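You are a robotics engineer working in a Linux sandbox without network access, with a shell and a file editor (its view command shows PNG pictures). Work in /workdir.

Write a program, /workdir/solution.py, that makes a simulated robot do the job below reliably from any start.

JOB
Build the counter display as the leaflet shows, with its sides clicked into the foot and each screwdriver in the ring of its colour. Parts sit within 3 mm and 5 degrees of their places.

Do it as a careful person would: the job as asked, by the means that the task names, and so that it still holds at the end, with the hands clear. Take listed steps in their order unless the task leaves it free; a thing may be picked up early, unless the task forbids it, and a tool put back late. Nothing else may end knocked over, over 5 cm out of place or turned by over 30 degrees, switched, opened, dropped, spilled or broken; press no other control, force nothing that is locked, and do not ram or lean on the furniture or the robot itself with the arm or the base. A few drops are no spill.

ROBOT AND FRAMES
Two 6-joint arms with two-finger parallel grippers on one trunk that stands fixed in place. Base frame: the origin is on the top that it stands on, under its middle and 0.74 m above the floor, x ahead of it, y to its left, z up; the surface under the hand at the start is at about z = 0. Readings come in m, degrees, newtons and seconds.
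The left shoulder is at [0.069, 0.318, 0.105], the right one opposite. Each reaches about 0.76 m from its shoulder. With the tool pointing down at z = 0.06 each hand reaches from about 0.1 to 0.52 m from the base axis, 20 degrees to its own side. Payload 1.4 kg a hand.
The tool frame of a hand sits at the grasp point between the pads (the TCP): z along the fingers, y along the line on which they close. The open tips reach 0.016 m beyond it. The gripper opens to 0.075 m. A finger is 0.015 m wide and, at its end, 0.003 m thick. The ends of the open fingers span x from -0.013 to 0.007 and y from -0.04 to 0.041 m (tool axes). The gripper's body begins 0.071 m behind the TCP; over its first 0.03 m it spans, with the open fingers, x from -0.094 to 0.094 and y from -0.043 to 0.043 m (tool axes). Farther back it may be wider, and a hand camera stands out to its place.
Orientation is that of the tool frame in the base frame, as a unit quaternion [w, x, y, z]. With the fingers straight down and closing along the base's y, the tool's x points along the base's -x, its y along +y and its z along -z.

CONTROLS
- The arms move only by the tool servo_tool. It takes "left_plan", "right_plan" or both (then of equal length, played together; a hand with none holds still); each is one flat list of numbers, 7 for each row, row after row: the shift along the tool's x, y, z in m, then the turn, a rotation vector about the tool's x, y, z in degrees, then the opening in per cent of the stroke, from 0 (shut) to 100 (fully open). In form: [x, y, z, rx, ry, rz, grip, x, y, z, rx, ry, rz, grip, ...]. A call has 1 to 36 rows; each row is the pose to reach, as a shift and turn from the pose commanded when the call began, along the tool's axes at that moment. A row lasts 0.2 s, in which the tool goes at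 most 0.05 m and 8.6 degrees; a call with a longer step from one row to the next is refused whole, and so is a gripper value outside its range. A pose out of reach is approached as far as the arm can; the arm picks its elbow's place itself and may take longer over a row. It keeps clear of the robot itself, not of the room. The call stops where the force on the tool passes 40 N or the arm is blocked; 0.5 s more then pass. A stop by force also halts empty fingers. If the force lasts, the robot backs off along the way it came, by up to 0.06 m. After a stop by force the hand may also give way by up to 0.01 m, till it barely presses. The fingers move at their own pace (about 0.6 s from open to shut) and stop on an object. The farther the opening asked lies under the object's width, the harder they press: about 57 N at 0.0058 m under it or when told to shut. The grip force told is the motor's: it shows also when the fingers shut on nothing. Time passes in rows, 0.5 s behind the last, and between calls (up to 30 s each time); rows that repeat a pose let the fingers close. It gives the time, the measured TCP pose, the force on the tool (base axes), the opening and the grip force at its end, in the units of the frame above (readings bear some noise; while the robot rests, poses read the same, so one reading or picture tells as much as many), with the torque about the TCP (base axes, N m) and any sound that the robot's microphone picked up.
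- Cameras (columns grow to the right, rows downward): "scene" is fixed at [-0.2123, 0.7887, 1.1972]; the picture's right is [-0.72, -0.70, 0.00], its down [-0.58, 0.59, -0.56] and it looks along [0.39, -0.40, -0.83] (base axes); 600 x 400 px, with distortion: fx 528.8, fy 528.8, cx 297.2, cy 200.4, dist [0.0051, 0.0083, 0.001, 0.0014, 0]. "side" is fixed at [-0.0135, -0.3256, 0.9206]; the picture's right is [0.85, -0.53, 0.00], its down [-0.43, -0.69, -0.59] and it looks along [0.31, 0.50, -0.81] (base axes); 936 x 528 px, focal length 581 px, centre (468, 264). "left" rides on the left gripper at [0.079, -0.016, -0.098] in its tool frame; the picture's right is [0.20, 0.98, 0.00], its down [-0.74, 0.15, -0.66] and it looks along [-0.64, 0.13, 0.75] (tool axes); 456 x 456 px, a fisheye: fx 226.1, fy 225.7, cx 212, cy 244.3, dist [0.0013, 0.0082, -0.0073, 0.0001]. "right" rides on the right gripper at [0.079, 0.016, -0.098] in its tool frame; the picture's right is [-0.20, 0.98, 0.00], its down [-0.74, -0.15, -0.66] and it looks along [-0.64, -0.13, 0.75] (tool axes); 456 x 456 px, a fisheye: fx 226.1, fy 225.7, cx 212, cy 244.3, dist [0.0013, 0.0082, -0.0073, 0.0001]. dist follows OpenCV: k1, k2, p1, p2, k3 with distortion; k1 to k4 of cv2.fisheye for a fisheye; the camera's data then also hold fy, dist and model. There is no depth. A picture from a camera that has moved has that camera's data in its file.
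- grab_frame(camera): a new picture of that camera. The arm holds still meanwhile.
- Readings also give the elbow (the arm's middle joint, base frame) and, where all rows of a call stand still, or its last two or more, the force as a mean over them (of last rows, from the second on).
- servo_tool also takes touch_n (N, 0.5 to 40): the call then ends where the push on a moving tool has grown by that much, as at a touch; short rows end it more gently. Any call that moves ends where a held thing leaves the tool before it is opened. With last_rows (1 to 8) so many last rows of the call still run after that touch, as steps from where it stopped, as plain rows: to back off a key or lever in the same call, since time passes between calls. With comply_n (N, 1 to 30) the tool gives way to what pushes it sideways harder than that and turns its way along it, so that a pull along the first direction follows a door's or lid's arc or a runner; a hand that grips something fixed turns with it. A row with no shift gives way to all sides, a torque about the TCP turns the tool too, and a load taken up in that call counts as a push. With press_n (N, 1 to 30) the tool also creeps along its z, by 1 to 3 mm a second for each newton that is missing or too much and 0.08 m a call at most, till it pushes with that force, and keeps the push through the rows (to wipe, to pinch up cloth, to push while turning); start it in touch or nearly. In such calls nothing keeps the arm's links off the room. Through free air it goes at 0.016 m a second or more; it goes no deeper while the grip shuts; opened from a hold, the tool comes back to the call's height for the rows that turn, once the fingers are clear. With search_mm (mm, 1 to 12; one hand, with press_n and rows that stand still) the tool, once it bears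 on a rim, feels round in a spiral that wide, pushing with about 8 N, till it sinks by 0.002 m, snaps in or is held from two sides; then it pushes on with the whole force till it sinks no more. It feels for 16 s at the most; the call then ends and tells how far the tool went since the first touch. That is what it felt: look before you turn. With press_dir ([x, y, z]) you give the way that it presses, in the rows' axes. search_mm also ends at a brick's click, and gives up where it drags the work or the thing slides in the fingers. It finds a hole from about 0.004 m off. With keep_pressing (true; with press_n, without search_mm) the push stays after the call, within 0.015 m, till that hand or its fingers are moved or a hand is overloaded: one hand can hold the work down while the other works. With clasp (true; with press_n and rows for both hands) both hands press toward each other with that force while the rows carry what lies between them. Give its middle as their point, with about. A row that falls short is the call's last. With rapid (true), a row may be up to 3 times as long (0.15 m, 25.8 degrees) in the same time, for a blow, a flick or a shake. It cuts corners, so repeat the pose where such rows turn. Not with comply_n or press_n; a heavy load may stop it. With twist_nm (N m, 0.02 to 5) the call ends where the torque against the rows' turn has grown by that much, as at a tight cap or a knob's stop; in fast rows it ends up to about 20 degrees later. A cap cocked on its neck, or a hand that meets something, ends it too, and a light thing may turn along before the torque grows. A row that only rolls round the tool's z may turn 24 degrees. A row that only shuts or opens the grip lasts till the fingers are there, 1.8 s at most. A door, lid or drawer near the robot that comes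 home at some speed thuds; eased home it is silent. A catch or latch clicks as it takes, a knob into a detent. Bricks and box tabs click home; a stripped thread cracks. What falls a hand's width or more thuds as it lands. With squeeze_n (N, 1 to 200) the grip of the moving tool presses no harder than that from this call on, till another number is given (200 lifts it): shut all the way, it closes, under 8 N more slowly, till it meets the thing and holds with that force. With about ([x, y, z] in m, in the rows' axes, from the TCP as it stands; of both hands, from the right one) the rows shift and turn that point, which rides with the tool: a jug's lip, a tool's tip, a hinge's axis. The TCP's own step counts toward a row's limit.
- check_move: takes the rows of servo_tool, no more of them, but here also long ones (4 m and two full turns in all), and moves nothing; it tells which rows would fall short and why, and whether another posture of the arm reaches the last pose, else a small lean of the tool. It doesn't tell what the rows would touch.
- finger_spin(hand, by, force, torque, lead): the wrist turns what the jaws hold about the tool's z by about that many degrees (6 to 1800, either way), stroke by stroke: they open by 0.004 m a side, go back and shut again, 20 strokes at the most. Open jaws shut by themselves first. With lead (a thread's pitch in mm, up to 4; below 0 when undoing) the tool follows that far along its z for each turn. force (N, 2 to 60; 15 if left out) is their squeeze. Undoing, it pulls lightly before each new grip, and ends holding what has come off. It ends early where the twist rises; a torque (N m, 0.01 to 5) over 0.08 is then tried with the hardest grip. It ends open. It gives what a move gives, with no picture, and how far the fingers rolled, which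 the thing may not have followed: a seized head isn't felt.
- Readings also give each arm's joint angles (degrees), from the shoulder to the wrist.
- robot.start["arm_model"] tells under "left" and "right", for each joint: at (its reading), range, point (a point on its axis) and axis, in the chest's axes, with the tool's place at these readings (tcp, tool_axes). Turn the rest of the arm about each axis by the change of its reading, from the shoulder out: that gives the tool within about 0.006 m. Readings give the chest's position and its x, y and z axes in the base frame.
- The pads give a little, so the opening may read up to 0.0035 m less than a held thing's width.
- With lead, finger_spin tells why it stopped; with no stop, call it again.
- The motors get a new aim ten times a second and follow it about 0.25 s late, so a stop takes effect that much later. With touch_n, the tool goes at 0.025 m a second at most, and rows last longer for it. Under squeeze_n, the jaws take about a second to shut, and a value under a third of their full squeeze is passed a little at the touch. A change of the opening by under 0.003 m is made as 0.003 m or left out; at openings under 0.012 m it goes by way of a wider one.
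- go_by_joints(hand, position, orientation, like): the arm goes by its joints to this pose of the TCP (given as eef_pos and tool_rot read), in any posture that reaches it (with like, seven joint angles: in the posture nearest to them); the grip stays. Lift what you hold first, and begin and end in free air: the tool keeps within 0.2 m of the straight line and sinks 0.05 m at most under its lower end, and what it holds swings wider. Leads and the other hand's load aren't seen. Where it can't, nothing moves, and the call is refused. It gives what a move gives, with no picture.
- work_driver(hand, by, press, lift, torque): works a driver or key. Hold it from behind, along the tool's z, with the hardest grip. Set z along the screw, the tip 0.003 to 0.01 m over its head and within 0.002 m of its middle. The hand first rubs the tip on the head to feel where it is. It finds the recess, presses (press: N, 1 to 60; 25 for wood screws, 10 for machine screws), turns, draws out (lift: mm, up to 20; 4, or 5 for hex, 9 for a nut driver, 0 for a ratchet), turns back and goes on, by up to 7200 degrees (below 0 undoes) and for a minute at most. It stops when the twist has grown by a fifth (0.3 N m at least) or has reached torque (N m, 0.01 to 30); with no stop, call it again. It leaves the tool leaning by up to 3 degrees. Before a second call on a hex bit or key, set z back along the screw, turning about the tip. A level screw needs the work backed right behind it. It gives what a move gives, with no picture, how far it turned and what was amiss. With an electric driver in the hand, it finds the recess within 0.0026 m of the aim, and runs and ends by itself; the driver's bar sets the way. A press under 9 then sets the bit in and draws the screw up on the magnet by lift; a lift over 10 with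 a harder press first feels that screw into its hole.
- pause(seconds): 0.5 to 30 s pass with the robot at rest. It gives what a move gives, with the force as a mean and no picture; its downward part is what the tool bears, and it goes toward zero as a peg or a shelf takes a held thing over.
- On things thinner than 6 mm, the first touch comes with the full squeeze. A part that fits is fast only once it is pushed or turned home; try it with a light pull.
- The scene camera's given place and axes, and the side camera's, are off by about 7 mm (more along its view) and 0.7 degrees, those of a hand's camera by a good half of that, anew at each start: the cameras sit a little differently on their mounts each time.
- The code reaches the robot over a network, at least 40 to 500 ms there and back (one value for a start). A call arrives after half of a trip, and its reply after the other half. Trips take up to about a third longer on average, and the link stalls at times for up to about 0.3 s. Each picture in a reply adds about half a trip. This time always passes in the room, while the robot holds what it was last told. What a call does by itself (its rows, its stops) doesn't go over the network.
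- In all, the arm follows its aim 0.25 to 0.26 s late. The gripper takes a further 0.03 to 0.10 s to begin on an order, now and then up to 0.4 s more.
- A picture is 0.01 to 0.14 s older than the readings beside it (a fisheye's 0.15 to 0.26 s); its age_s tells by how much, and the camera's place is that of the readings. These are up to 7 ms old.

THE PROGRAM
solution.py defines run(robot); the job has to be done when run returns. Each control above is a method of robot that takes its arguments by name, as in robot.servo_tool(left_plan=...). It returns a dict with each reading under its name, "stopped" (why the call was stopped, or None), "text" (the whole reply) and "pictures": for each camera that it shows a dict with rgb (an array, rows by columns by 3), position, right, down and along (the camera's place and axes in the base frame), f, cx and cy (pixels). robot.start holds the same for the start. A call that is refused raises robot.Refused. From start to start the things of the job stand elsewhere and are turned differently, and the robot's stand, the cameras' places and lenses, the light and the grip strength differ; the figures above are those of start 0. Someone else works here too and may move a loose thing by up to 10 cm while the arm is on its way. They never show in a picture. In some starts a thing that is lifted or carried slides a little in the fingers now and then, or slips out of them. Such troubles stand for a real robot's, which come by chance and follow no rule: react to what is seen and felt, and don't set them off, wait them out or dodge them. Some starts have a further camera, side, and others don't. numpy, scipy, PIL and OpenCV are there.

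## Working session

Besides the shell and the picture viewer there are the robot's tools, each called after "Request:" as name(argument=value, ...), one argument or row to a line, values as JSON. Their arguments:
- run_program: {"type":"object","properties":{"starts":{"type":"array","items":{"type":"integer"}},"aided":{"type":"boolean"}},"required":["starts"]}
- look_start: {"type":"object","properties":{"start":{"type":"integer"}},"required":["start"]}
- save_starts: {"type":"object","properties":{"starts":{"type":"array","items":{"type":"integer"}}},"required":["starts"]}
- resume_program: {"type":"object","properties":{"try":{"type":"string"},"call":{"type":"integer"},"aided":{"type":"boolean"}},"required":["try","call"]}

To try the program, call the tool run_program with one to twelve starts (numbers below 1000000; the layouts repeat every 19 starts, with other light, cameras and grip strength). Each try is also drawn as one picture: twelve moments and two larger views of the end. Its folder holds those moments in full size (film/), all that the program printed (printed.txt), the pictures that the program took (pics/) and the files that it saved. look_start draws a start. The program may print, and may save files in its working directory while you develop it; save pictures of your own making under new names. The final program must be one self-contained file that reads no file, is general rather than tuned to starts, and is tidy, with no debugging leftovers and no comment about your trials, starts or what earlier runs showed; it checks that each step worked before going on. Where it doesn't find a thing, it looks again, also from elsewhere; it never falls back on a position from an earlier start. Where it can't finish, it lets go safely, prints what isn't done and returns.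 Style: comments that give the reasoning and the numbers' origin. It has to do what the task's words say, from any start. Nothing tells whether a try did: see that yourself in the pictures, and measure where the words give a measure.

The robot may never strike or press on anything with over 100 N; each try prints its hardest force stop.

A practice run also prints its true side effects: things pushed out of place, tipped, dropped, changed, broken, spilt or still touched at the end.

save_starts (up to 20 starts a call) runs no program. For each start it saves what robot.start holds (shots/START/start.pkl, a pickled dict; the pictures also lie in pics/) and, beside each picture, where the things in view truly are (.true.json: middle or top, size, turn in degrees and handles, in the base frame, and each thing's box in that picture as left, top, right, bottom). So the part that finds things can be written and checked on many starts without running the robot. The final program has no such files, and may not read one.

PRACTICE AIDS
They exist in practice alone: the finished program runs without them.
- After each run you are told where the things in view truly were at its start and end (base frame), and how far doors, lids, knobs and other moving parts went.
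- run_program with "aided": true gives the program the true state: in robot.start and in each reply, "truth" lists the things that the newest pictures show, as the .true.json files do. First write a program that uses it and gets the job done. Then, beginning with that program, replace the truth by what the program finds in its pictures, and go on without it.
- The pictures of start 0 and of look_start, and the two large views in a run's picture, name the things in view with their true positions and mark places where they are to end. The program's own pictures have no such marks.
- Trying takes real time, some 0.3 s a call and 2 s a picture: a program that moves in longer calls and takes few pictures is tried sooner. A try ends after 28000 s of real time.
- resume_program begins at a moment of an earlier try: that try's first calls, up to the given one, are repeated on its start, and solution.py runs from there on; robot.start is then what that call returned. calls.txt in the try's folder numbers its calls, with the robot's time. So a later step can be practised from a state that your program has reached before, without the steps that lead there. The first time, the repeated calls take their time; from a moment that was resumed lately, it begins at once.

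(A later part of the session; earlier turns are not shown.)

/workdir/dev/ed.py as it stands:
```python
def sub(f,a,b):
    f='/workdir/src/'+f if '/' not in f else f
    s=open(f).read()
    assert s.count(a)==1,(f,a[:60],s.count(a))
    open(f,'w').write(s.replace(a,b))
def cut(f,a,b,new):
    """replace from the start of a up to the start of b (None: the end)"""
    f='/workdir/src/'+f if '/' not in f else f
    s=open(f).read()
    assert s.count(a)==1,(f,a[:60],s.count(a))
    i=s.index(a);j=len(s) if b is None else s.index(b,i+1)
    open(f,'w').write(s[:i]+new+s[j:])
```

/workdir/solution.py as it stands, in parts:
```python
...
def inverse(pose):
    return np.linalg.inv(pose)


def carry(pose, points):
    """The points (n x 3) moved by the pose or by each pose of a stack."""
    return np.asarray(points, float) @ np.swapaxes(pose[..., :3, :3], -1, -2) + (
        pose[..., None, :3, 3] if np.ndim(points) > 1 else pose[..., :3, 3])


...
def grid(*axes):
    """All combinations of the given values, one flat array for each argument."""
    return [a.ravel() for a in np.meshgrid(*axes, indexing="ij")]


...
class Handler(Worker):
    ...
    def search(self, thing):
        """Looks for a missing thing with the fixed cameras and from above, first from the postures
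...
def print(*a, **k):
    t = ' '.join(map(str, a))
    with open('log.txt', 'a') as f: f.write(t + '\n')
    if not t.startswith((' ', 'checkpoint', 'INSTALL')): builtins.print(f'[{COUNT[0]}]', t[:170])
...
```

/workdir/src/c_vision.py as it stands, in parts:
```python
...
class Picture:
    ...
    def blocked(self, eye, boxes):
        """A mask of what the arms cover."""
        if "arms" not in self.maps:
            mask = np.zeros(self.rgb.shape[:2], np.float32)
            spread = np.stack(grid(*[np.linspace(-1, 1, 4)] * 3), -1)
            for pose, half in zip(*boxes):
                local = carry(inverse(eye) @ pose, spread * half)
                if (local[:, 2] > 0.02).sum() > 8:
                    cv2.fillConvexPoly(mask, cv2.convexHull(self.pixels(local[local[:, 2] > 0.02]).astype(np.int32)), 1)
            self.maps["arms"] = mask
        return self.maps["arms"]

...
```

```bash
cd /workdir; sed -n 361,700p src/c_vision.py
```

```text
        if boxes is not None and keep.any():
            keep[keep] = ~hidden(eye[:3, 3], carry(eye, local[keep]), boxes)
        normals = unit(tangent[:, ::-1] * [1, -1])
        side = picture.pixels(local + 1e-4 * away @ relative[:3, :3].T) - pixels
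        self.normals = (normals * np.sign((normals * side).sum(1))[:, None])[keep]
        self.points, self.colours, self.kinds = edges[keep, :3], edges[keep, 12], kinds[keep]
        # Samples closer than about 4 pixels share their grain, so together they count as one.
        self.worth = np.minimum(length[keep] * 3.5 * MM / 4, 1)
        self.share, self.support = keep.sum() / max(facing, 1), 0.0

    def project(self, eye):
        """Pixels, and their shift along the normals for a step of the thing in base axes."""
        points = carry(self.thing.place(), self.points)
        local = carry(inverse(eye), points)
        pixels = self.picture.pixels(local)
        moved = self.picture.pixels(local + 1e-5 * eye[:3, None, :3])
        gradient = ((moved - pixels) * self.normals).sum(-1).T / 1e-5
        return pixels, np.c_[gradient, np.cross(points, gradient)]

    def contrast(self, poses):
        """For each pose of the thing in the camera's axes: how much more of its colours lies just
        inside its edges than just outside."""
        pixels, out = self.picture.pixels(carry(poses, self.points)), np.zeros(len(poses))
        for colour in np.unique(self.colours[self.kinds != RIM]):
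            own, like = (self.colours == colour) & (self.kinds != RIM), self.picture.likeness(int(colour))
            for step in (1.5 * self.normals[own], 5 * self.normals[own]):
                out += (sample(like, pixels[:, own] - step) - sample(like, pixels[:, own] + step)) @ self.worth[own]
        return out / 2

    def measure(self, eye, cover, limit):
        pixels, rows = self.project(eye)
        self.reach = np.clip(2.5 * np.sqrt(((rows @ cover) * rows).sum(1) + 0.6), 2, limit)
        offsets, self.clear = self.picture.trace(pixels, self.normals, self.reach, self.colours, self.kinds)
        self.found = pixels + offsets[:, None] * self.normals
        self.support = (self.worth * (np.abs(offsets) < 1.2) * (self.clear > 0.2)).sum() / self.worth.sum()

    def equations(self, eye):
        """Six equations of unit noise for the thing's step against the camera."""
        pixels, rows = self.project(eye)
        miss = ((self.found - pixels) * self.normals).sum(1)
        noise = self.reach / 4
        weights = self.worth * self.clear / (noise ** 2 + miss ** 2)
        weights = weights / (1 + (weights * noise ** 2).sum() / 150)   # errors of the shape don't average out
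        reduced = np.linalg.qr(np.vstack([np.c_[rows, miss] * np.sqrt(weights)[:, None], np.zeros((7, 7))]), "r")
        return reduced[:6, :6], reduced[:6, 6]


def borne_out(sights, thing):
    """The support (see Sight) for a thing together with all that stands on it."""
    own = [sight for sight in sights if sight.thing.rides(thing)]
    return sum(sight.support * sight.worth.sum() for sight in own) / (sum(sight.worth.sum() for sight in own) + 1e-9)


class World:
    def __init__(self, start):
        self.nodes, self.trial, self.cover = [], np.zeros(0), np.zeros((0, 0))
        self.rng = np.random.default_rng(0)
        self.breadth = (0.0, 0.0)   # the y of the job's outermost things
        self.arms = {hand: Arm(self, hand, start) for hand in HANDS}
        # The fixed cameras are off by about 7 mm, more along their view, and 0.7 degrees.
        self.cameras = {name: self.arms[name].camera if name in HANDS else
                        Node(self, name, None, camera_pose(data), sigma=spread((6, 6, 10), 0.6))
                        for name, data in start["pictures"].items()}
        shapes = {"foot": foot_shape(), "rest": rest_shape(), "leaflet": leaflet_shape(), "sign": sign_shape()}
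        shapes.update(dict.fromkeys(("first side", "second side"), side_shape()))
        shapes.update({name: rail_shape(rings) for name, rings in RINGS.items()})
        shapes.update({name: driver_shape(colour, colour in RINGS["two-hole rail"]) for name, colour in DRIVERS.items()})
        self.things = {name: Node(self, name, shape=shape) for name, shape in shapes.items()}

    def allot(self, node, sigma):
        span = slice(len(self.trial), len(self.trial) + len(sigma))
        self.nodes.append(node)
        self.trial = np.zeros(span.stop)
        self.cover = np.pad(self.cover, (0, len(sigma)))
        self.cover[span, span] = np.diag(sigma ** 2)
        return span

    def known(self):
        return [thing for thing in self.things.values() if thing.root().pose is not None]

    def boxes(self):
        return gather([(thing.place(), thing.shape.boxes, thing.shape.shrink) for thing in self.known()])

    def arm_boxes(self):
        return join(*(arm.boxes() for arm in self.arms.values()))

    def picture(self, name, data):
        picture = Picture(self.cameras[name], data)
        picture.balance(picture.camera.place())
        return picture

    def commit(self, cover):
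        for node in self.nodes:
            node.commit()
        self.trial, self.cover = np.zeros(len(self.trial)), (cover + cover.T) / 2

    def save(self):
        return [dict(vars(node)) for node in self.nodes], self.cover.copy()

    def restore(self, saved):
        for node, fields in zip(self.nodes, saved[0]):
            vars(node).update(fields)
        self.trial, self.cover = np.zeros(len(self.trial)), saved[1].copy()

    def sights(self, picture, things):
        eye = picture.camera.place()
        boxes = join(self.arm_boxes(), self.boxes()) if things else None
        sights = [Sight(picture, thing, thing.shape, eye, boxes) for thing in things]
        return [sight for sight in sights if sight.worth.sum() > 6]

    def fit(self, picture, choose, limits):
        """Moves the trial state till the edges agree, with ever shorter searches. `choose` gives the
        sights for the present state. Gives them and the new covariance; commit makes both last."""
        camera, cover, sights = picture.camera, self.cover, []
        for k, limit in enumerate(limits):
            sights = choose() if k % 2 == 0 else sights
            if not sights:
                break
            slopes = [sight.thing.slope() - camera.slope() for sight in sights]
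            eye = camera.place()
            for sight, slope in zip(sights, slopes):
                sight.measure(eye, slope @ (0.5 ** (2 * k) * self.cover + cover) @ slope.T / (1 + (k == 0)), limit)
            for _ in range(2):
                eye = camera.place()
                rows, misses = zip(*(sight.equations(eye) for sight in sights))
                rows = np.vstack([row @ slope for row, slope in zip(rows, slopes)])
                gain = np.linalg.solve(rows @ self.cover @ rows.T + np.eye(len(rows)), rows @ self.cover).T
                self.trial = gain @ (np.concatenate(misses) + rows @ self.trial)
            cover = self.cover - gain @ rows @ self.cover
        return sights, cover

    def fit_fingers(self, picture):
        """The open fingers show how the camera sits on the hand. A fit can lock on to one finger
        alone, so it is begun anew from other mounts till it bears out both."""
        camera, arm = picture.camera, picture.camera.parent
        shape = finger_shape(arm.width)
        others = self.rng.multivariate_normal(np.zeros(6), 2 * self.cover[camera.span, camera.span], 15)
        for begin in (np.zeros(6), *others):
            self.trial[camera.span] = begin
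            sights, cover = self.fit(picture, lambda: [Sight(picture, arm, shape, camera.place(), None)], (14, 9, 6, 4, 3, 2, 2))
            if sights[0].support > 0.85:
                self.commit(cover)
                return
            self.trial = np.zeros(len(self.trial))

    def blur(self, picture, things):
        """By about how many pixels the things as a whole may be off in the picture."""
        eye = picture.camera.place()
        middle = np.mean([thing.place()[:3, 3] for thing in things], 0)
        slope = adjoint(shift(*-middle)) @ (np.mean([thing.slope() for thing in things], 0) - picture.camera.slope())
        off = np.sqrt(np.trace(slope[:3] @ self.cover @ slope[:3].T))
        return picture.data["f"] * off / max(np.linalg.norm(middle - eye[:3, 3]), 0.2)

    def aim(self, picture, things):
        """Where edges could be mixed up, first tries many poses of the camera against the things' colours."""
        camera, boxes = picture.camera, self.arm_boxes()
        places = [thing.place() for thing in things]
        slope = adjoint(inverse(camera.place())) @ (camera.slope() - np.mean([t.slope() for t in things], 0))
        prior = slope @ self.cover @ slope.T + np.diag(spread(0.1, 0.01) ** 2)
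        eye, mean, cover = camera.place(), np.zeros(6), 2 * prior
        for count in (1500, 500, 300, 300):
            steps = self.rng.multivariate_normal(mean, cover, count, method="cholesky")
            change = eye @ inverse(eye @ from_step(steps))
            score = -0.01 * (steps @ np.linalg.inv(prior) * steps).sum(1)
            for thing, place in zip(things, places):
                value, seen = picture.probe(thing.shape, change @ place, eye, boxes)
                score += value + seen
            best = steps[np.argsort(-score)[:15]]
            mean, cover = best.mean(0), np.cov(best.T) + 0.1 * cover
        self.trial = self.cover @ slope.T @ np.linalg.solve(prior, mean)

    def guess(self, picture, shape, stance, low, high):
        """Where on the table, between two corners, the picture's colours fit a shape that rests in
        this stance. Gives the best few poses with their scores."""
        eye, boxes, rng = picture.camera.place(), self.arm_boxes(), self.rng
        inner = shape.probes[shape.probes[:, 4] > 0]
        places = []
        for probe in rng.choice(inner, 12):
            point = carry(stance, probe[:3])
            spots = np.c_[rng.uniform(np.subtract(low, 0.1), np.add(high, 0.1), (30000, 2)), np.full(30000, point[2])]
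            pixels = picture.pixels(carry(inverse(eye), spots))
            spots = spots[picture.within(pixels) & (sample(picture.likeness(int(probe[3])), pixels[None])[0] > 0.5)]
            if len(spots):
                yaws = rng.uniform(-180, 180, 900)
                places.append(np.c_[(rng.choice(spots, 900) - carry(turn(2, yaws), point))[:, :2], yaws])
        if not places:
            return []

        def poses(rows):
            return shift(rows[:, 0], rows[:, 1]) @ turn(2, rows[:, 2]) @ stance

        def score(rows):
            value, seen = picture.probe(shape, poses(rows), eye, boxes)
            return np.where(((rows[:, :2] > low) & (rows[:, :2] < high)).all(1), value / (seen + 0.25), -1)

        places = np.vstack(places)
        scores, starts = score(places), []
        for _ in range(12):
            starts.append(places[scores.argmax()])
            apart = places - starts[-1]
            scores[(np.hypot(*apart[:, :2].T) < 0.025) & (np.abs(wrap(apart[:, 2])) < 20)] = -2
        best = np.array(starts)
        for scale in (1, 0.6, 0.35, 0.2):
            tries = best[:, None] + rng.normal(size=(len(best), 100, 3)) * np.multiply([0.009, 0.009, 6], scale)
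            order = np.argsort(-score(tries.reshape(-1, 3)).reshape(len(best), -1), 1)[:, :5, None]
            best = np.take_along_axis(tries, order, 1).mean(1)
        scores, found = score(best), []
        for k in np.argsort(-scores):
            if scores[k] > max(0.25, 0.75 * scores.max()) and all(
                    np.hypot(*(best[k] - best[j])[:2]) > 0.008 or abs(wrap(best[k, 2] - best[j, 2])) > 8 for j in found):
                found.append(k)
        return [(poses(best[[k]])[0], scores[k]) for k in found[:4]]

    def members(self, thing):
        return [other for other in self.things.values() if other.rides(thing)]

    def colours(self, picture, thing, place):
        """A shape with the probes of a thing and of all that stands on it, less those that they
        would hide from each other at about this place."""
        members, shape = self.members(thing), Shape()
        if len(members) == 1:
            return thing.shape
        eye = carry(inverse(place), picture.camera.place()[:3, 3])
        for member in members:
            probes = member.shape.probes
            points = carry(member.pose_in(thing), probes[:, :3])
            others = gather([(other.pose_in(thing), other.shape.boxes, 0) for other in members if other is not member])
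            # Where a colour must not be, what stands behind counts as well.
            clear = ~hidden(eye, points + (points - eye) * (probes[:, 4:] < 0), others)
            shape.probes = np.vstack([shape.probes, np.c_[points, probes[:, 3:]][clear]])
        return shape

    def find(self, picture, thing, low, high, mark=0):
        """Looks for a thing that rests on the table or in the rest. It counts as found where its
        colours fit and most of its edges are there. Gives the new mark, if that beats the old one."""
        camera, before, members = picture.camera, self.save(), self.members(thing)
        best, last = before, shift(*camera.place()[:2, 3]) if thing.pose is None else thing.place()
        reversible = thing.name == "foot" or (thing.name == "rest" and self.things["sign"] not in members)
        for stance, sigma in thing.shape.stances:
            for pose, score in self.guess(picture, self.colours(picture, thing, last), stance, low, high):
                if self.taken(thing, pose):
                    continue
                if reversible and pose[:3, 0] @ last[:3, 0] < 0:   # it looks alike from both ends
                    pose = pose @ turn(2, 180)
                # The guess shares the camera's error, which may be far more than its own.
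                thing.reset(camera, inverse(camera.place()) @ pose, np.zeros(6))
                thing.loosen(spread((5, 5, 10), (3, 3, 4)), inverse(stance))
                thing.settle(stance, sigma)
                sights, cover = self.fit(picture, lambda: self.sights(picture, members), (8, 6, 4, 3, 2, 2))
                self.commit(cover)
                support = borne_out(sights, thing)
                if support > thing.shape.proof - 0.1 * (len(members) > 1):
                    new = score + support * (0.5 + 0.5 * max(sight.share for sight in sights))
                    best, mark = (self.save(), new) if new > mark else (best, mark)
                self.restore(before)
        self.restore(best)
        return mark

    def find_near(self, picture, thing, sights):
        """Checks whether a thing on the table fits better somewhere near by, where someone may have put it."""
        place = thing.place()
        value, seen = picture.probe(self.colours(picture, thing, place), place[None], picture.camera.place(), self.arm_boxes())
        share = max((sight.share for sight in sights if sight.thing.rides(thing)), default=0)
        mark = max(value[0] / (seen[0] + 0.25) + borne_out(sights, thing) * (0.5 + 0.5 * share) + 0.2, 0.9)
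        return self.find(picture, thing, place[:2, 3] - 0.14, place[:2, 3] + 0.14, mark) > mark

    def rivals(self, sights, sigma, about):
        """Other poses of a thing, as steps about a frame in its axes, at which its colours fit
        all these sights about as well or better."""
        frames = [inverse(sight.picture.camera.place()) @ sight.thing.place() @ about for sight in sights]

        def poses(steps):
            return [frame @ from_step(steps * sigma) @ inverse(about) for frame in frames]

        def score(steps):
            contrast = sum(sight.contrast(pose) for sight, pose in zip(sights, poses(steps)))
            return contrast / sum(sight.worth.sum() for sight in sights) - 0.001 * (steps ** 2).sum(1)

        def apart(steps, step):
            """By how many pixels the poses differ."""
            pixels = np.concatenate([sight.picture.pixels(carry(pose, sight.points[::len(sight.points) // 12 + 1]))
                                     for sight, pose in zip(sights, poses(np.vstack([step, steps])))], 1)
            return np.linalg.norm(pixels[1:] - pixels[0], axis=-1).max(1)

        steps = self.rng.normal(size=(1500, 6)) * self.rng.uniform(0.3, 3, (1500, 1))
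        scores, found = score(steps), np.zeros((1, 6))
        least = 0.9 * score(found)[0]
        for _ in range(5):
            step = steps[scores.argmax()]
            scores[apart(steps, step) < 7] = -1
            for scale in (0.6, 0.4, 0.2):
                near = step + scale * self.rng.normal(size=(80, 6))
                step = near[np.argsort(-score(near))[:5]].mean(0)
            if score(step[None])[0] > least and apart(found, step).min() > 2:
                found = np.vstack([found, step])
        return found[1:] * sigma

    def refit(self, sights, sigma, about):
        """For a thing that may have moved farther than its edges are searched for: moves it to a
        rival pose if the pictures bear that out much better, and none much worse. Gives whether it did."""
        thing, before = sights[0].thing, self.save()

        def mark(step):
            thing.pose, total = thing.pose @ about @ from_step(step) @ inverse(about), 0
            thing.loosen(sigma / 2, about)
            for old in sights[::-1]:
                new, cover = self.fit(old.picture, lambda: self.sights(old.picture, [thing]), (6, 4, 3, 2))
                self.commit(cover)
                total += sum(sight.support ** 3 * sight.worth.sum() * (sight.support > 0.4) for sight in new)
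                if step.any() and borne_out(new, thing) < old.support - 0.2:
                    total = -np.inf
            state = self.save()
            self.restore(before)
            return total, state

        best, state = max(map(mark, self.rivals(sights, sigma, about)), key=lambda pair: pair[0], default=(0, None))
        if best <= 0 or best < 1.3 * mark(np.zeros(6))[0]:
            return False
        self.restore(state)
        return True

    def taken(self, thing, pose):
        """Whether the thing would lie inside another one there."""
        middle = carry(pose, thing.shape.boxes[:, 0].mean(0))
        return any(other.distance(middle) < 0.003 for other in self.known() if not other.rides(thing))

    def fill_rest(self):
        """Puts the panels where they stand at first. They make the rest easier to find, and tell its ends apart."""
        for name, pose in IN_REST.items():
            part = self.things[name]
            part.reset(self.things["rest"], pose, np.maximum(part.shape.stances[0][1], spread(0.7, 0.4)))
```

```bash
cd /workdir; cp -r src src_bak_2005
python3 - <<'P'
exec(open('dev/ed.py').read())
sub('c_vision.py',"spread = np.stack(grid(*[np.linspace(-1, 1, 4)] * 3), -1)","lattice = np.stack(grid(*[np.linspace(-1, 1, 4)] * 3), -1)")
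sub('c_vision.py',"carry(inverse(eye) @ pose, spread * half)","carry(inverse(eye) @ pose, lattice * half)")
P
dev/build.sh
python3 - <<'P'
import ast,re,collections
s=open('/workdir/solution.py').read()
t=ast.parse(s)
loads=collections.Counter(); attrs=collections.Counter()
for n in ast.walk(t):
    if isinstance(n,ast.Name) and isinstance(n.ctx,ast.Load): loads[n.id]+=1
    if isinstance(n,ast.Attribute) and isinstance(n.ctx,ast.Load): attrs[n.attr]+=1
for n in ast.walk(t):
    if isinstance(n,(ast.FunctionDef,ast.ClassDef)) and not n.name.startswith('__'):
        if loads[n.name]+attrs[n.name]==0: print('unused def',n.name)
    if isinstance(n,ast.Name) and isinstance(n.ctx,ast.Store) and loads[n.id]==0 and n.id!='_': print('unused name',n.id,n.lineno)
    if isinstance(n,ast.Attribute) and isinstance(n.ctx,ast.Store) and attrs[n.attr]==0: print('unused attr',n.attr,n.lineno)
    if isinstance(n,(ast.Import,ast.ImportFrom)):
        for a in n.names:
            if loads[(a.asname or a.name)]==0: print('unused import',a.name)
    if isinstance(n,ast.FunctionDef):
        used={m.id for m in ast.walk(n) if isinstance(m,ast.Name) and isinstance(m.ctx,ast.Load)}
        for a in n.args.args+n.args.kwonlyargs:
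            if a.arg not in used and a.arg!='self': print('unused arg',n.name,a.arg)
        for m in ast.walk(n):
            if isinstance(m,ast.Name) and isinstance(m.ctx,ast.Store) and m.id not in used and m.id!='_': print('unused local',n.name,m.id)
print(max(len(l) for l in s.splitlines()), len(s.splitlines()))
for i,l in enumerate(s.splitlines(),1):
    if re.search(r'print\(|open\(|debug|trial[^\[\)]|earlier|\brun[s]?\b|start \d|truth"|TODO|practice|showed',l): print(i,l[:150])
P
```

```text
unused def run
133 2557
381     """z runs from the handle's front face toward its butt; lying on a flat, x is up."""
683         world.trial = -gain @ (to_step(inverse(level) @ frame)[2:5] / sigma[2:5])
883         self.nodes, self.trial, self.cover = [], np.zeros(0), np.zeros((0, 0))
900         self.trial = np.zeros(span.stop)
922         self.trial, self.cover = np.zeros(len(self.trial)), (cover + cover.T) / 2
930         self.trial, self.cover = np.zeros(len(self.trial)), saved[1].copy()
939         """Moves the trial state till the edges agree, with ever shorter searches. `choose` gives the
955                 self.trial = gain @ (np.concatenate(misses) + rows @ self.trial)
971             self.trial = np.zeros(len(self.trial))
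997         self.trial = self.cover @ slope.T @ np.linalg.solve(prior, mean)
1456             world.trial = np.zeros(len(world.trial))
1504         errors. Each new survey runs the other way round, so as not to repeat a mistake."""
1651 def footprint(thing, levels):
1672     return levels[floor_room(world, footprint(thing, levels), [thing]) > 0.012]
1687     points = footprint(foot, ways).reshape(count, -1, 3)
1703                 swept = carry(way[0] @ inverse(way), footprint(thing, spots[thing]).reshape(-1, 3))
1782                                 on_rest[floor_room(world, footprint(thing, on_rest), [thing]) > 0.012]]) @ thing.shape.stances[0][0]
2202         """Finds the foot's front: pale lettering runs 60 mm either way from the middle of that face."""
2527                 print(f"{step.__name__}: {trouble}")
2551             print("The display is built.")
2553             print("Not done:", ", ".join(seat.part.name for seat in self.seats if not seat.done) or "the last look over it")
2556 def run(robot):
```

```bash
cd /workdir; cat src/h_job.py
```

```text
# ---------------------------------------------------------------------------------------------
# The job
# ---------------------------------------------------------------------------------------------

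WEIGHT = 1.2   # N, about each part's; so much is handed to its seat before the fingers open


class Seat:
    """Where a part goes. `goals` are its equally good final poses in the base part's axes, `points`
    those of its points that enter the openings, `entry` the height over the goal at which they meet
    the rims, `play` the clearance there in x and y (m), and `loose` how far off it may come to rest
    once it is in. It is let go `drop` over the goal, leaning by `lean`; the hand may brush `ignore`."""

    def __init__(self, part, base, goals, points, entry, play, loose, drop=0.0, lean=0, ignore=()):
        self.part, self.base, self.goals = part, base, np.reshape(goals, (-1, 4, 4))
        self.points, self.entry, self.play, self.loose = np.array(points, float), entry, np.array(play), loose
        self.drop, self.lean, self.ignore, self.goal = drop, turn(1, lean), ignore, self.goals[0]
        self.rise = entry + 0.015 - drop   # from so far over its release the part comes straight down
        self.arm = self.hand = None        # the arm that brings it, and the hand's pose that was planned
        self.misses, self.done = 0, False

    def releases(self):
        return self.base.place() @ up(self.drop) @ self.goals @ self.lean

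    def offsets(self):
        """How far the entering points are off their final places, in the base part's axes."""
        return carry(inverse(self.base.place()) @ self.part.place(), self.points) - carry(self.goal, self.points)

    def astray(self):
        """Whether the part is too far off. The job allows 3 mm, but a picture may be wrong by 1 mm,
        so less is allowed where nothing holds the part: upward, and along the sign's forks."""
        offsets = self.offsets()
        return (np.abs(offsets).max() > 0.003 or offsets[:, 2].max() > 0.002
                or (self.part.name == "sign" and abs(offsets[:, 1].mean()) > 0.0016))

    def pushed_along(self, sight):
        """Follows a sign that has been pushed along its forks, and gives whether that is by about
        3 mm or more. Its printed border can pass for its end, so here colours count, not edges."""
        poses = shift(y=np.linspace(-0.015, 0.015, 61)) @ self.goal
        contrast = sight.contrast(inverse(sight.picture.camera.place()) @ self.base.place() @ poses)
        if contrast.max() > contrast[30] + 7:   # the background alone makes a difference of up to 4
            self.part.reset(self.base, poses[contrast.argmax()], self.loose)
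        return np.abs(self.offsets()).max() > 0.0028

    def needs_fetching(self):
        """Not so if the part was let go there, or slipped out right over its place: then a look comes first."""
        part = self.part
        if part.pose is None:
            return self.arm is None or gap(part.lost, self.base.place() @ self.goal)[0] > self.entry + 0.03
        return part.parent is not self.base or (part.name == "sign" and part.lost is None and self.astray())

    def tool(self, height, spot=(0, 0)):
        """The hand's pose that holds the part this high over its goal."""
        return self.base.place() @ shift(*spot, height) @ self.goal @ self.lean @ inverse(self.part.pose)


ENDS = [(0, -SIDE_Y * MM, 0), (0, SIDE_Y * MM, 0)]


def side_seat(side, base, goal):
    return Seat(side, base, goal, [(0, 0, -TAB_DEPTH * MM)], TAB_DEPTH * MM, (0.0025, 0.0005), spread(1, 1))


def rest_seat(panel, rest):
    """A panel's own slot in the rest."""
    if panel.name != "sign":
        return side_seat(panel, rest, IN_REST[panel.name])
    goal = IN_REST["sign"]
    return Seat(panel, rest, goal @ turn(2, np.array([0, 180])), ENDS, REST_TOP * MM - goal[2, 3], (0.003, 0.001), spread(2, 2))


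def seats(things):
    """The leaflet's steps 2 to 7, in its order."""
    foot = things["foot"]
    out = [side_seat(things[name], foot, shift(0, y * MM, FOOT_TOP * MM))
           for name, y in (("first side", SIDE_Y), ("second side", -SIDE_Y))]
    # For the rear finger to clear the upper rail, the lower one leans forward. At 8 degrees its
    # slots take up to 9 mm of the tenons; it is let go at 6 and slides down the rest by itself.
    out += [Seat(things[name], foot, shift(x * MM, 0, (FOOT_TOP + z) * MM), ENDS, TENON_HEIGHT * MM,
                 (0.0015, 0.0005), spread((0.4, 0.4, 4), (1.5, 1, 0.1)), *way)
            for (name, (x, z)), way in zip(STEPS.items(), [(), (0.01, -8, [things["three-hole rail"]])])]
    out.append(Seat(things["sign"], foot, shift(FORK_X * MM, 0, (FOOT_TOP + FORK_BOTTOM) * MM) @ turn(2, np.array([0, 180])),
                    ENDS, (POST_TOP - FORK_BOTTOM) * MM, (0.0015, 0.01), spread((0.3, 4, 0.3), (0.1, 1, 0.1))))
    for name, colour in DRIVERS.items():
        rail, shaft = next(rail for rail in RINGS if colour in RINGS[rail]), things[name].shape.shaft
        goals = shift(0, RINGS[rail][colour] * MM, RAIL_TOP * MM) @ turn(2, np.arange(0, 360, 10))
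        out.append(Seat(things[name], things[rail], goals, [(0, 0, -shaft)], shaft, (0.002, 0.002), spread(1, (2, 2, 8))))
    return out


class Builder(Handler):
    def __init__(self, robot):
        super().__init__(robot)
        self.seats = seats(self.things)
        self.friction = 4.0   # N, a first guess for sliding the foot

    def face_front(self):
        """Finds the foot's front: pale lettering runs 60 mm either way from the middle of that face."""
        foot = self.things["foot"]
        y, z = grid(np.arange(-115, 116, 5.0), [10, 13, 16])
        face, middle, ends = np.c_[np.full(len(y), -66.0), y, z] * MM, np.abs(y) < 55, np.abs(y) > 75
        flips = (0, 180)
        for arm, k in self.viewpoints(*((carry(pose, face[::8]), -pose[:3, 0]) for pose in foot.place() @ turn(2, flips))):
            picture = self.watch(arm, foot)[0]
            eye, points = arm.camera.place(), carry(foot.place() @ turn(2, flips[k]), face)
            pixels = picture.pixels(carry(inverse(eye), points))
            seen = picture.within(pixels) & ~hidden(eye[:3, 3], points, join(self.world.boxes(), self.world.arm_boxes()))
            green = sample(picture.rgb, pixels[None])[0, :, 1]   # purple has little of it
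            if min((seen & middle).sum(), (seen & ends).sum()) > 12:
                paler = green[seen & middle].mean() / np.median(green[seen & ends])
                foot.turn_over(turn(2, flips[k] + 180 * (paler < 1.3)))
                return
        raise Trouble("the foot's front can't be seen")

    def slide(self, way):
        """Pinches the foot and slides it along a way, as far as one hold serves and the foot follows."""
        foot, holds, arms = self.things["foot"], foot_holds(), list(self.arms.values())
        tools = (way @ holds.poses[:, None]).reshape(-1, 4, 4)
        ratings = np.array([Space(self.world, arm, holds.opening, ignore=[foot], others=False).rate(
            tools, tools @ shift(z=-holds.back)).reshape(-1, len(way)) for arm in arms])
        counts = np.logical_and.accumulate(ratings > GOOD, -1).sum(-1)
        k, j = np.unravel_index((counts - 20 * holds.costs + ratings.mean(-1) - 99 * (counts < 3)).argmax(), counts.shape)
        arm, hold = arms[k], holds.poses[j]
        if counts[k, j] < 3:
            raise Trouble("no hand can slide the foot")
        self.park(self.other(arm))
        if not self.reach(arm, foot, hold, holds):
            return
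        self.grip(arm, 0)
        for poses in np.array_split(way[1:counts[k, j]], counts[k, j] // 3):
            if abs(arm.width - holds.width) > 0.005:
                break
            foot.attach(arm)
            try:
                for pose in poses:
                    self.drag(arm, pose, hold)
                self.bear(arm, arm.place())
            finally:
                arm.loosen(2 * SLOP)   # what is left of the pull bends the arm
                foot.loosen(spread(2, 3), hold)
                foot.settle(*foot.shape.stances[0])
            self.examine([arm], foot, spread((4, 4, 0), (0, 0, 5)), hold)
            moved, turned = gap(foot.place(), poses[-1])
            if moved > 0.025 or turned > 15:
                break
        self.grip(arm, holds.opening)
        self.move(arm, arm.place() @ shift(z=-holds.back - 0.03), 0.005, pace=0.008)
        self.watch(arm, foot)

    def drag(self, arm, pose, hold):
        """One step of a slide. Friction would bend the arm by 30 mm, so it is added to the aim: it
        acts against the step as if at 75 mm, the mean radius of the foot's underside. How strong it
        is, is learnt from how far the foot falls short."""
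        def way_left():
            level = arm.place() @ inverse(hold)
            x, y = carry(inverse(pose), level[:3, 3])[:2]
            return -np.array([x, y, 0.075 * np.radians(heading((inverse(pose) @ level)[:3, 0]))])

        for _ in range(3):
            x, y, spin = direction = unit(way_left())
            self.exert(arm, pose @ hold, self.friction * np.array([x, y, 0, 0, 0, 0.075 * spin]) @ adjoint(inverse(pose)), 0.006)
            self.friction = np.clip(self.friction + 120 * way_left() @ direction, 1, 14)
            if np.linalg.norm(way_left()) < 0.006:
                break

    def outlook(self):
        """How well the arms reach the hardest seat as the foot now lies, the holds of last resort left aside."""
        before, ratings = self.world.save(), []
        for seat in self.seats:
            planner = Planner(self.world, seat.part, seat.releases(), seat.rise, seat.ignore)
            ratings.append(planner.wanted[:, planner.holds.costs < 1].max())
            seat.part.reset(seat.base, seat.goal, seat.loose)
        self.world.restore(before)
        return min(ratings)

    def set_foot(self):
        """Step 1. The arms can only build with the front roughly toward them and at a fair
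        distance, so a foot that lies otherwise is slid there."""
        foot = self.things["foot"]
        for _ in range(10):
            if foot.lost is not None:
                self.search(foot)
            if abs(heading(foot.place()[:3, 0])) < 25 and self.outlook() > 0.3:
                return
            self.put_down()
            way, asides = turning_way(self.world)
            if asides:
                thing, spots = asides.popitem()
                holds = holds_for(thing)
                self.lay_down(thing, spots[self.obtain(thing, lambda: spots, holds.lift)], holds)
            else:
                self.slide(way)
        raise Trouble("the foot would not slide to where the arms can build")

    def post(self, seat):
        """Sends the free hand to where its camera shows the held part and its openings, across the pads."""
        arm, helper = seat.arm, self.other(seat.arm)
        rims = carry(seat.base.place() @ up(seat.entry + MM) @ seat.goal, seat.points)
        points = np.vstack([carry(seat.part.place(), seat.part.shape.skin(0.1)), *np.linspace(rims, rims + [0, 0, 0.03], 8)])
        across = arm.place()[:3, 1]
        facing = unit(across * np.sign(across @ (helper.base[:3, 3] - rims[0])) + [0, 0, 0.5])
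        later = [arm.solve(seat.tool(seat.drop) @ shift(z=-back))[0] for back in (0, 0.06)]
        score, joints = plan_view(self.world, helper, points, facing, [None, *later])
        if score > 0:
            self.travel(helper, joints)

    def sight_in(self, seat):
        """Measures the held part against its base with both hands' cameras."""
        arm, root, planned = seat.arm, seat.base.root(), seat.base.place()
        root.loosen(spread((0.5, 0.5, 0), (0, 0, 0.2)))
        views = self.inspect(arm, self.other(arm))
        if max(borne_out(sights, root) for sights in views) < 0.5:
            root.lose()
            raise Trouble(f"the {root.name} is not where it was")
        if max(borne_out(sights, seat.part) for sights in views) < 0.4:
            raise Trouble(f"the {seat.part.name} can't be made out in the hand")
        moved, turned = gap(planned, seat.base.place())
        if moved > 0.012 or turned > 5:
            raise Trouble(f"the {root.name} has been moved")
        # A driver may hang at any turn, so if it has rolled far in the pads, the hand needn't follow.
        turns = gap(seat.goals @ inverse(seat.part.pose), seat.hand)[1] + 4 * (gap(seat.goals, seat.goal)[1] > 1)
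        seat.goal = seat.goals[turns.argmin()]

    def engage(self, seat, depth=0.007):
        """Gets the part into its openings. The arm rests less exactly than their play, so it pecks:
        each miss rules out the place where it came down. Gives the place that let it in."""
        arm, above = seat.arm, seat.entry + 0.005
        spots = np.stack(grid(*[np.linspace(-0.004, 0.004, 33)] * 2), -1)
        odds = 1 / (1 + (spots ** 2).sum(1) / 0.0012 ** 2) ** 2
        hits = 1 / (1 + (((spots[:, None] - spots) / (seat.play + 0.0003)) ** 4).sum(-1))
        for _ in range(14):
            spot = spots[(hits @ odds).argmax()]
            self.move(arm, seat.tool(above, spot), 0.002, pace=0.006)
            self.sight_in(seat)
            self.move(arm, seat.tool(above, spot), 0.001)
            where = seat.offsets().mean(0)[:2]
            for force in (0,) if seat.drop else (0, 4):   # just inside, friction may hold it
                self.bear(arm, seat.tool(seat.entry - depth, spot), force, pace=0.002)
                if seat.offsets()[:, 2].mean() > seat.entry - 0.2 * depth:
                    break
                arm.loosen(SLOP)   # a rim may bend the arm, which the readings don't tell
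                self.sight_in(seat)
                if seat.offsets()[:, 2].max() < seat.entry - 0.4 * depth:
                    return seat.offsets().mean(0)[:2] * (seat.play < 0.005)
            odds *= 1 - 0.7 * hits[np.linalg.norm(spots - where, axis=1).argmin()]
            self.bear(arm, seat.tool(above, spot))
        raise Trouble(f"the {seat.part.name} does not go in")

    def sink(self, seat, spot):
        """Lowers a part that is in its openings, in stages, so that a jam is felt before it builds up force."""
        arm = seat.arm
        for height in [*np.arange(seat.entry - 0.018, 0.008, -0.028), seat.drop]:
            self.bear(arm, seat.tool(height, spot), WEIGHT * (height == 0), pace=0.005)
            if seat.offsets()[:, 2].min() > height + 0.008:
                self.bear(arm, seat.tool(seat.entry + 0.008, spot))
                raise Trouble(f"the {seat.part.name} jams")

    def click(self, seat, spot):
        """Pushes a side home, harder and harder till its catch is heard. So hard a push may be stopped
        as blocked. That is passed over: to draw back after the click would lift the foot."""
        def push(force):
            with contextlib.suppress(Trouble):
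                self.bear(seat.arm, seat.tool(0, spot), force)

        for newtons in range(5, 35, 5):
            push(newtons)
            if "snap" in self.sounds or "click" in self.sounds:
                push(0)
                return
        self.bear(seat.arm, seat.tool(seat.entry + 0.008, spot))
        raise Trouble(f"the {seat.part.name} did not click")

    def centre(self, seat, spot):
        """The sign has no stop along its forks, so it is set down anew till it is seen in the middle."""
        arm = seat.arm
        for _ in range(6):
            self.sight_in(seat)
            if abs(seat.offsets()[:, 1].mean()) < 0.0008:
                return
            self.move(arm, seat.tool(0.008, spot), 0.001, pace=0.005)
            self.bear(arm, seat.tool(0, spot), WEIGHT)

    def release(self, seat):
        """Lets the part go and draws the fingers off it. A stretched arm strays up to 10 mm, and a finger
        that brushed the sign would drag it along its forks: there they open most and go farthest, and
        the arm is taken away before the sign is judged."""
        part, arm, rear, sign = seat.part, seat.arm, seat.part.place() @ shift(0.02, 0, 0.006), seat.part.name == "sign"
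        part.reset(seat.base, seat.goal, seat.loose)
        self.grip(arm, arm.width + (0.005 if seat.drop else 0.03 if sign else 0.014))
        if seat.drop:   # more lean, about the rear finger's tip, frees it from between the rails
            self.bear(arm, rear @ shift(0.001) @ turn(1, -5) @ inverse(rear) @ arm.place())
        self.move(arm, self.behind(arm, arm.place(), holds_for(part).back, 0.03 * sign), 0.005, pace=0.008)
        if sign:
            self.park(arm)

    def press(self, seat, force):
        """A rail that tips as it is let go wedges on its tenons. The shut fingers, turned as they
        held it, push on its highest part: the edge, beyond the 20 mm tenons, levers it free."""
        slope = (inverse(seat.base.place() @ seat.goal) @ seat.part.place())[2, :2]
        x, y = np.clip(slope * [1, 4], [-0.015, -0.06], [0.015, 0.06])
        tips = shift(*-seat.hand[:3, 3]) @ seat.hand @ shift(z=-TIP_REACH)

        def tool(height):
            return seat.base.place() @ seat.goal @ shift(x, y, height + RAIL_TOP * MM) @ seat.lean @ tips

        self.move(seat.arm, tool(0.035))
        self.grip(seat.arm, 0)
        self.move(seat.arm, tool(0.02), 0.001, pace=0.006)
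        self.bear(seat.arm, tool(0), force)
        self.bear(seat.arm, tool(0.035))
        self.grip(seat.arm, 0.04)

    def confirm(self, seat):
        """Looks at a part that has been let go, with both hands unless its own sees it edge-on. If
        they don't see it, they look from elsewhere."""
        part, front = seat.part, unit(seat.base.place()[:3, :3] @ [-1, 0, 1])
        part.reset(seat.base, seat.goal, seat.loose)
        elsewhere = ([arm] for arm, _ in self.viewpoints((carry(part.place(), part.shape.skin(0.1)), front)))
        for arms in itertools.chain([[seat.arm] * (not part.shape.flat) + [self.other(seat.arm)]], elsewhere):
            if max(borne_out(sights, part) for sights in self.examine(arms, part, spread((3, 3, 7), 3))) > 0.45:
                return
        seat.done = False
        part.lose()
        self.search(part)   # if it is nowhere else, the next attempt looks at its place again
        raise Trouble(f"the {part.name} is not in its place")

    def hover(self, seat):
        """Brings the part over its place. A long move ends up to 20 mm off, and the part may have slid
        in the pads on the way, so it ends well up, and farther in front if that gives more room. The
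        sign's far end may hang 30 mm low."""
        arm, (front, height) = seat.arm, grid([0, 0.02], [0.018, 0.03, 0.043] + [0.055, 0.067] * (seat.part.name == "sign"))
        tools = seat.tool(seat.entry + height, (-front, 0))
        joints, room = arm.solve(tools)
        gaps = np.minimum(self.space(arm).clearance(joints), 0.015) + 0.1 * (height - front)
        self.go(arm, tools[np.where(room > 3, gaps, -1).argmax()])

    def insert(self, seat):
        """Fetches the part and lowers it into its openings. Gives the place that let it in."""
        seat.goal = seat.goals[self.obtain(seat.part, seat.releases, seat.rise, seat.ignore)]
        seat.arm, seat.hand = seat.part.parent, seat.goal @ inverse(seat.part.pose)
        seat.misses += 1
        if seat.misses > 1:   # it may sit in the pads otherwise than the hand's own camera made out
            self.post(seat)
            self.inspect(seat.arm, self.other(seat.arm))
        self.park(self.other(seat.arm))
        self.hover(seat)
        self.post(seat)
        self.sight_in(seat)
        lowest = min(seat.offsets(), key=lambda offset: offset[2])
        if lowest[2] < seat.entry + 0.004:   # it may lie against a rim's side, and to go on would shove the display
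            self.move(seat.arm, seat.tool(seat.entry + 0.018, np.clip(1.5 * lowest[:2], -0.04, 0.04)), 0.006, pace=0.006)
            self.sight_in(seat)
        self.sounds = ""
        spot = self.engage(seat)
        self.sink(seat, spot)
        seat.misses = 0
        return spot

    def install(self, seat):
        part = seat.part
        if seat is self.seats[0] and part.parent is not seat.base:   # someone may have moved the foot since
            self.set_foot()
        if seat.misses > 1 and part.name not in IN_REST:   # another hold may show it better
            seat.misses = 0
            self.put_down()
        if seat.needs_fetching():
            spot = self.insert(seat)
            if part.name == "sign":
                self.centre(seat, spot)
            elif part.name in IN_REST:
                self.click(seat, spot)
            self.release(seat)
        self.confirm(seat)
        for force in (6, 10, 14):
            if part.name in RINGS and seat.offsets()[:, 2].max() > 0.002:
                self.press(seat, force)
                self.confirm(seat)
        # A clicked side or a hanging driver can't be partly in place.
        if part.name in (*RINGS, "sign") and seat.astray():
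            raise Trouble(f"the {part.name} sits {np.abs(seat.offsets()).max() / MM:.1f} mm off its place")
        if part.name not in DRIVERS:   # its fit holds it more exactly than a picture tells
            along = seat.offsets()[:, 1].mean() * (part.name == "sign")
            part.reset(seat.base, shift(y=along) @ seat.goal, spread(0.2, 0.1))
        seat.done = True

    def put_down(self):
        """Empties the hands: a panel goes back into the rest, anything else onto a free spot."""
        for thing in filter(None, map(self.held, self.arms.values())):
            if thing.name in IN_REST:
                seat = rest_seat(thing, self.things["rest"])
                self.insert(seat)
                self.release(seat)
            else:
                self.lay_down(thing, Planner(self.world, thing, thing.place()[None], 0).spot(), holds_for(thing))

    def review(self):
        """Looks over the finished display, as a later step may have knocked a driver out or pushed
        the sign along. Such parts are marked as not done."""
        foot, sign = self.things["foot"], next(seat for seat in self.seats if seat.part.name == "sign")
        points = np.vstack([carry(part.place(), part.shape.skin(0.1)) for part in self.world.members(foot)])
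        unseen = [seat for seat in self.seats if seat.part.name in DRIVERS]
        for arm, _ in self.viewpoints((points[::4], unit(foot.place()[:3, :3] @ [-1, 0, 1]))):
            sights = self.watch(arm, foot)[1]
            unseen = [seat for seat in unseen if borne_out(sights.values(), seat.part) < 0.45]
            if sign.part in sights and sign.pushed_along(sights[sign.part]):
                sign.done = False
            if not unseen:
                break
        for seat in unseen:
            seat.done = False

    def insist(self, step, *arguments):
        """Does a step, and begins it anew from wherever things are if something goes wrong. Gives
        whether it was done."""
        self.berth = 0.0
        for attempt in range(8):
            try:
                if attempt:
                    self.recover()
                step(*arguments)
                return True
            except (Trouble, ValueError) as trouble:   # a ValueError is a fit without a solution
                print(f"{step.__name__}: {trouble}")
        return False

    def withdraw(self):
        """Takes the hands away. What no place could be found for is lowered till it touches."""
        for arm in self.arms.values():
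            thing = self.held(arm)
            if thing:
                with contextlib.suppress(Trouble):
                    self.play(arm, between(arm.aim, up(0.02 - arm.aim[2, 3]) @ arm.aim, np.linspace(0, 1, 26)), touch_n=4)
                self.grip(arm, STROKE)
                thing.attach(None)
                self.recover()
            self.park(arm)

    def install_all(self):
        return all(self.insist(self.install, seat) for seat in self.seats if not seat.done)

    def build(self):
        finished = (all(map(self.insist, (self.survey, self.face_front, self.set_foot)))
                    and self.install_all() and self.insist(self.review) and self.install_all())
        self.insist(self.put_down)
        self.insist(self.withdraw)
        if finished:
            print("The display is built.")
        else:
            print("Not done:", ", ".join(seat.part.name for seat in self.seats if not seat.done) or "the last look over it")


def run(robot):
    Builder(robot).build()
```

Request:
run_program(
  starts=[200,201],
)

```text
start 200: the program ran to its end; ended at 1457 s after 543 calls; force stops 0; side effects: none; picture: runs/071_start200/film.png
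truly, at the start (base frame, m): display foot middle [0.295, 0.165, 0.013], turned -90.0 degrees; display sign middle [0.323, -0.206, 0.06], turned 0.0 degrees; green stubby screwdriver middle [0.178, 0.378, 0.013], turned -4.0 degrees; orange stubby screwdriver middle [0.181, 0.497, 0.013], turned -3.0 degrees; two-hole rail middle [0.159, 0.177, 0.007], turned -96.0 degrees; red screwdriver middle [0.321, 0.411, 0.013], turned 95.0 degrees; blue screwdriver middle [0.42, 0.497, 0.013], turned 80.0 degrees; yellow screwdriver middle [0.325, 0.355, 0.013], turned 91.0 degrees; three-hole rail middle [0.401, 0.129, 0.007], turned 88.0 degrees; stepped display side middle [0.283, -0.066, 0.101], turned -90.0 degrees; stepped display side middle [0.283, -0.136, 0.101], turned -90.0 degrees; yellow bit holder carton middle [0.195, 0.71, 0.008], turned 5.0 degrees; clear model cover middle [0.375, -0.37, 0.012], turned -90.0 degrees; green grease tin middle [0.345, 0.72, 0.008], turned -90.0 degrees; slotted panel rest middle [0.323, -0.136, 0.013], turned -90.0 degrees; yellow selector cam middle [0.215, -0.273, 0.029], turned -20.0 degrees
truly, at the end (base frame, m): display foot middle [0.295, 0.165, 0.013], turned -90.0 degrees; display sign middle [0.345, 0.165, 0.216], turned 90.0 degrees; green stubby screwdriver middle [0.256, 0.203, 0.098], turned -81.0 degrees; orange stubby screwdriver middle [0.256, 0.127, 0.098], turned -161.0 degrees; two-hole rail middle [0.257, 0.165, 0.081], turned -90.0 degrees; red screwdriver middle [0.307, 0.237, 0.136], turned -140.0 degrees; blue screwdriver middle [0.306, 0.164, 0.136], turned -67.0 degrees; yellow screwdriver middle [0.306, 0.092, 0.136], turned -67.0 degrees; three-hole rail middle [0.307, 0.165, 0.129], turned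 -90.0 degrees; stepped display side middle [0.295, 0.275, 0.102], turned -90.0 degrees; stepped display side middle [0.295, 0.055, 0.102], turned -90.0 degrees; wide bronze bush middle [0.22, -0.45, 0.005], turned -90.0 degrees; toothed ratchet wheel middle [0.225, -0.36, 0.025], turned -90.0 degrees; ratchet model base middle [0.275, -0.62, 0.037], turned -90.0 degrees; yellow bit holder carton middle [0.195, 0.71, 0.008], turned 5.0 degrees; clear model cover middle [0.375, -0.37, 0.012], turned -90.0 degrees
truly, parts that move: brown mailer right inner wall turns from 90 (shut) to 0 (open) degrees: -0 at the start, -0 to -0 on the way, -0 at the end
The display is built.

start 201: the program ran to its end; ended at 1060 s after 498 calls; force stops 0; side effects: none; picture: runs/071_start201/film.png
truly, at the start (base frame, m): display foot middle [0.319, -0.048, 0.013], turned -72.0 degrees; display sign middle [0.362, -0.385, 0.06], turned -2.0 degrees; green stubby screwdriver middle [0.156, 0.169, 0.013], turned -15.0 degrees; orange stubby screwdriver middle [0.251, 0.27, 0.013], turned -29.0 degrees; two-hole rail middle [0.153, -0.036, 0.007], turned 102.0 degrees; red screwdriver middle [0.404, 0.225, 0.013], turned 94.0 degrees; blue screwdriver middle [0.459, 0.312, 0.013], turned 81.0 degrees; yellow screwdriver middle [0.37, 0.164, 0.013], turned 90.0 degrees; three-hole rail middle [0.47, -0.008, 0.007], turned -89.0 degrees; stepped display side middle [0.327, -0.236, 0.101], turned -92.0 degrees; stepped display side middle [0.323, -0.314, 0.101], turned -92.0 degrees; slotted panel rest middle [0.364, -0.316, 0.013], turned -92.0 degrees; yellow selector cam middle [0.265, -0.473, 0.029], turned -20.0 degrees; green grease tin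 middle [0.395, 0.52, 0.008], turned -90.0 degrees; yellow bit holder carton middle [0.245, 0.51, 0.008], turned 5.0 degrees; clear model cover middle [0.425, -0.57, 0.012], turned -90.0 degrees
truly, at the end (base frame, m): display foot middle [0.319, -0.048, 0.013], turned -72.0 degrees; display sign middle [0.367, -0.033, 0.216], turned 108.0 degrees; green stubby screwdriver middle [0.269, -0.022, 0.098], turned -154.0 degrees; orange stubby screwdriver middle [0.292, -0.095, 0.098], turned -103.0 degrees; two-hole rail middle [0.282, -0.059, 0.081], turned -72.0 degrees; red screwdriver middle [0.307, 0.025, 0.136], turned -82.0 degrees; blue screwdriver middle [0.328, -0.043, 0.136], turned -131.0 degrees; yellow screwdriver middle [0.352, -0.112, 0.136], turned -102.0 degrees; three-hole rail middle [0.329, -0.044, 0.129], turned -72.0 degrees; stepped display side middle [0.285, 0.057, 0.102], turned -73.0 degrees; stepped display side middle [0.352, -0.153, 0.102], turned -72.0 degrees; yellow selector cam middle [0.265, -0.473, 0.029], turned -20.0 degrees; yellow bit holder carton middle [0.245, 0.51, 0.008], turned 5.0 degrees; toothed ratchet wheel middle [0.275, -0.56, 0.025], turned -90.0 degrees; brown mailer right inner wall middle [0.25, 0.629, 0.002], turned to -0.0 degrees (shut 90.0, open 0.0); brown mailer right wall top middle [0.25, 0.66, 0.002], turned to -0.0 degrees (shut 90.0, open 0.0)
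truly, parts that move: brown mailer right inner wall turns from 90 (shut) to 0 (open) degrees: -0 at the start, -0 to -0 on the way, -0 at the end; brown mailer right wall top turns from 90 (shut) to 0 (open) degrees: -0 at the start, -0 to -0 on the way, -0 at the end; brown mailer right front ear turns from 90 (shut) to 0 (open) degrees: -0 at the start, -0 to -0 on the way, -0 at the end; brown mailer right outer wall turns from 90 (shut) to 0 (open) degrees: -0 at the start, -0 to -0 on the way, -0 at the end
The display is built.
```

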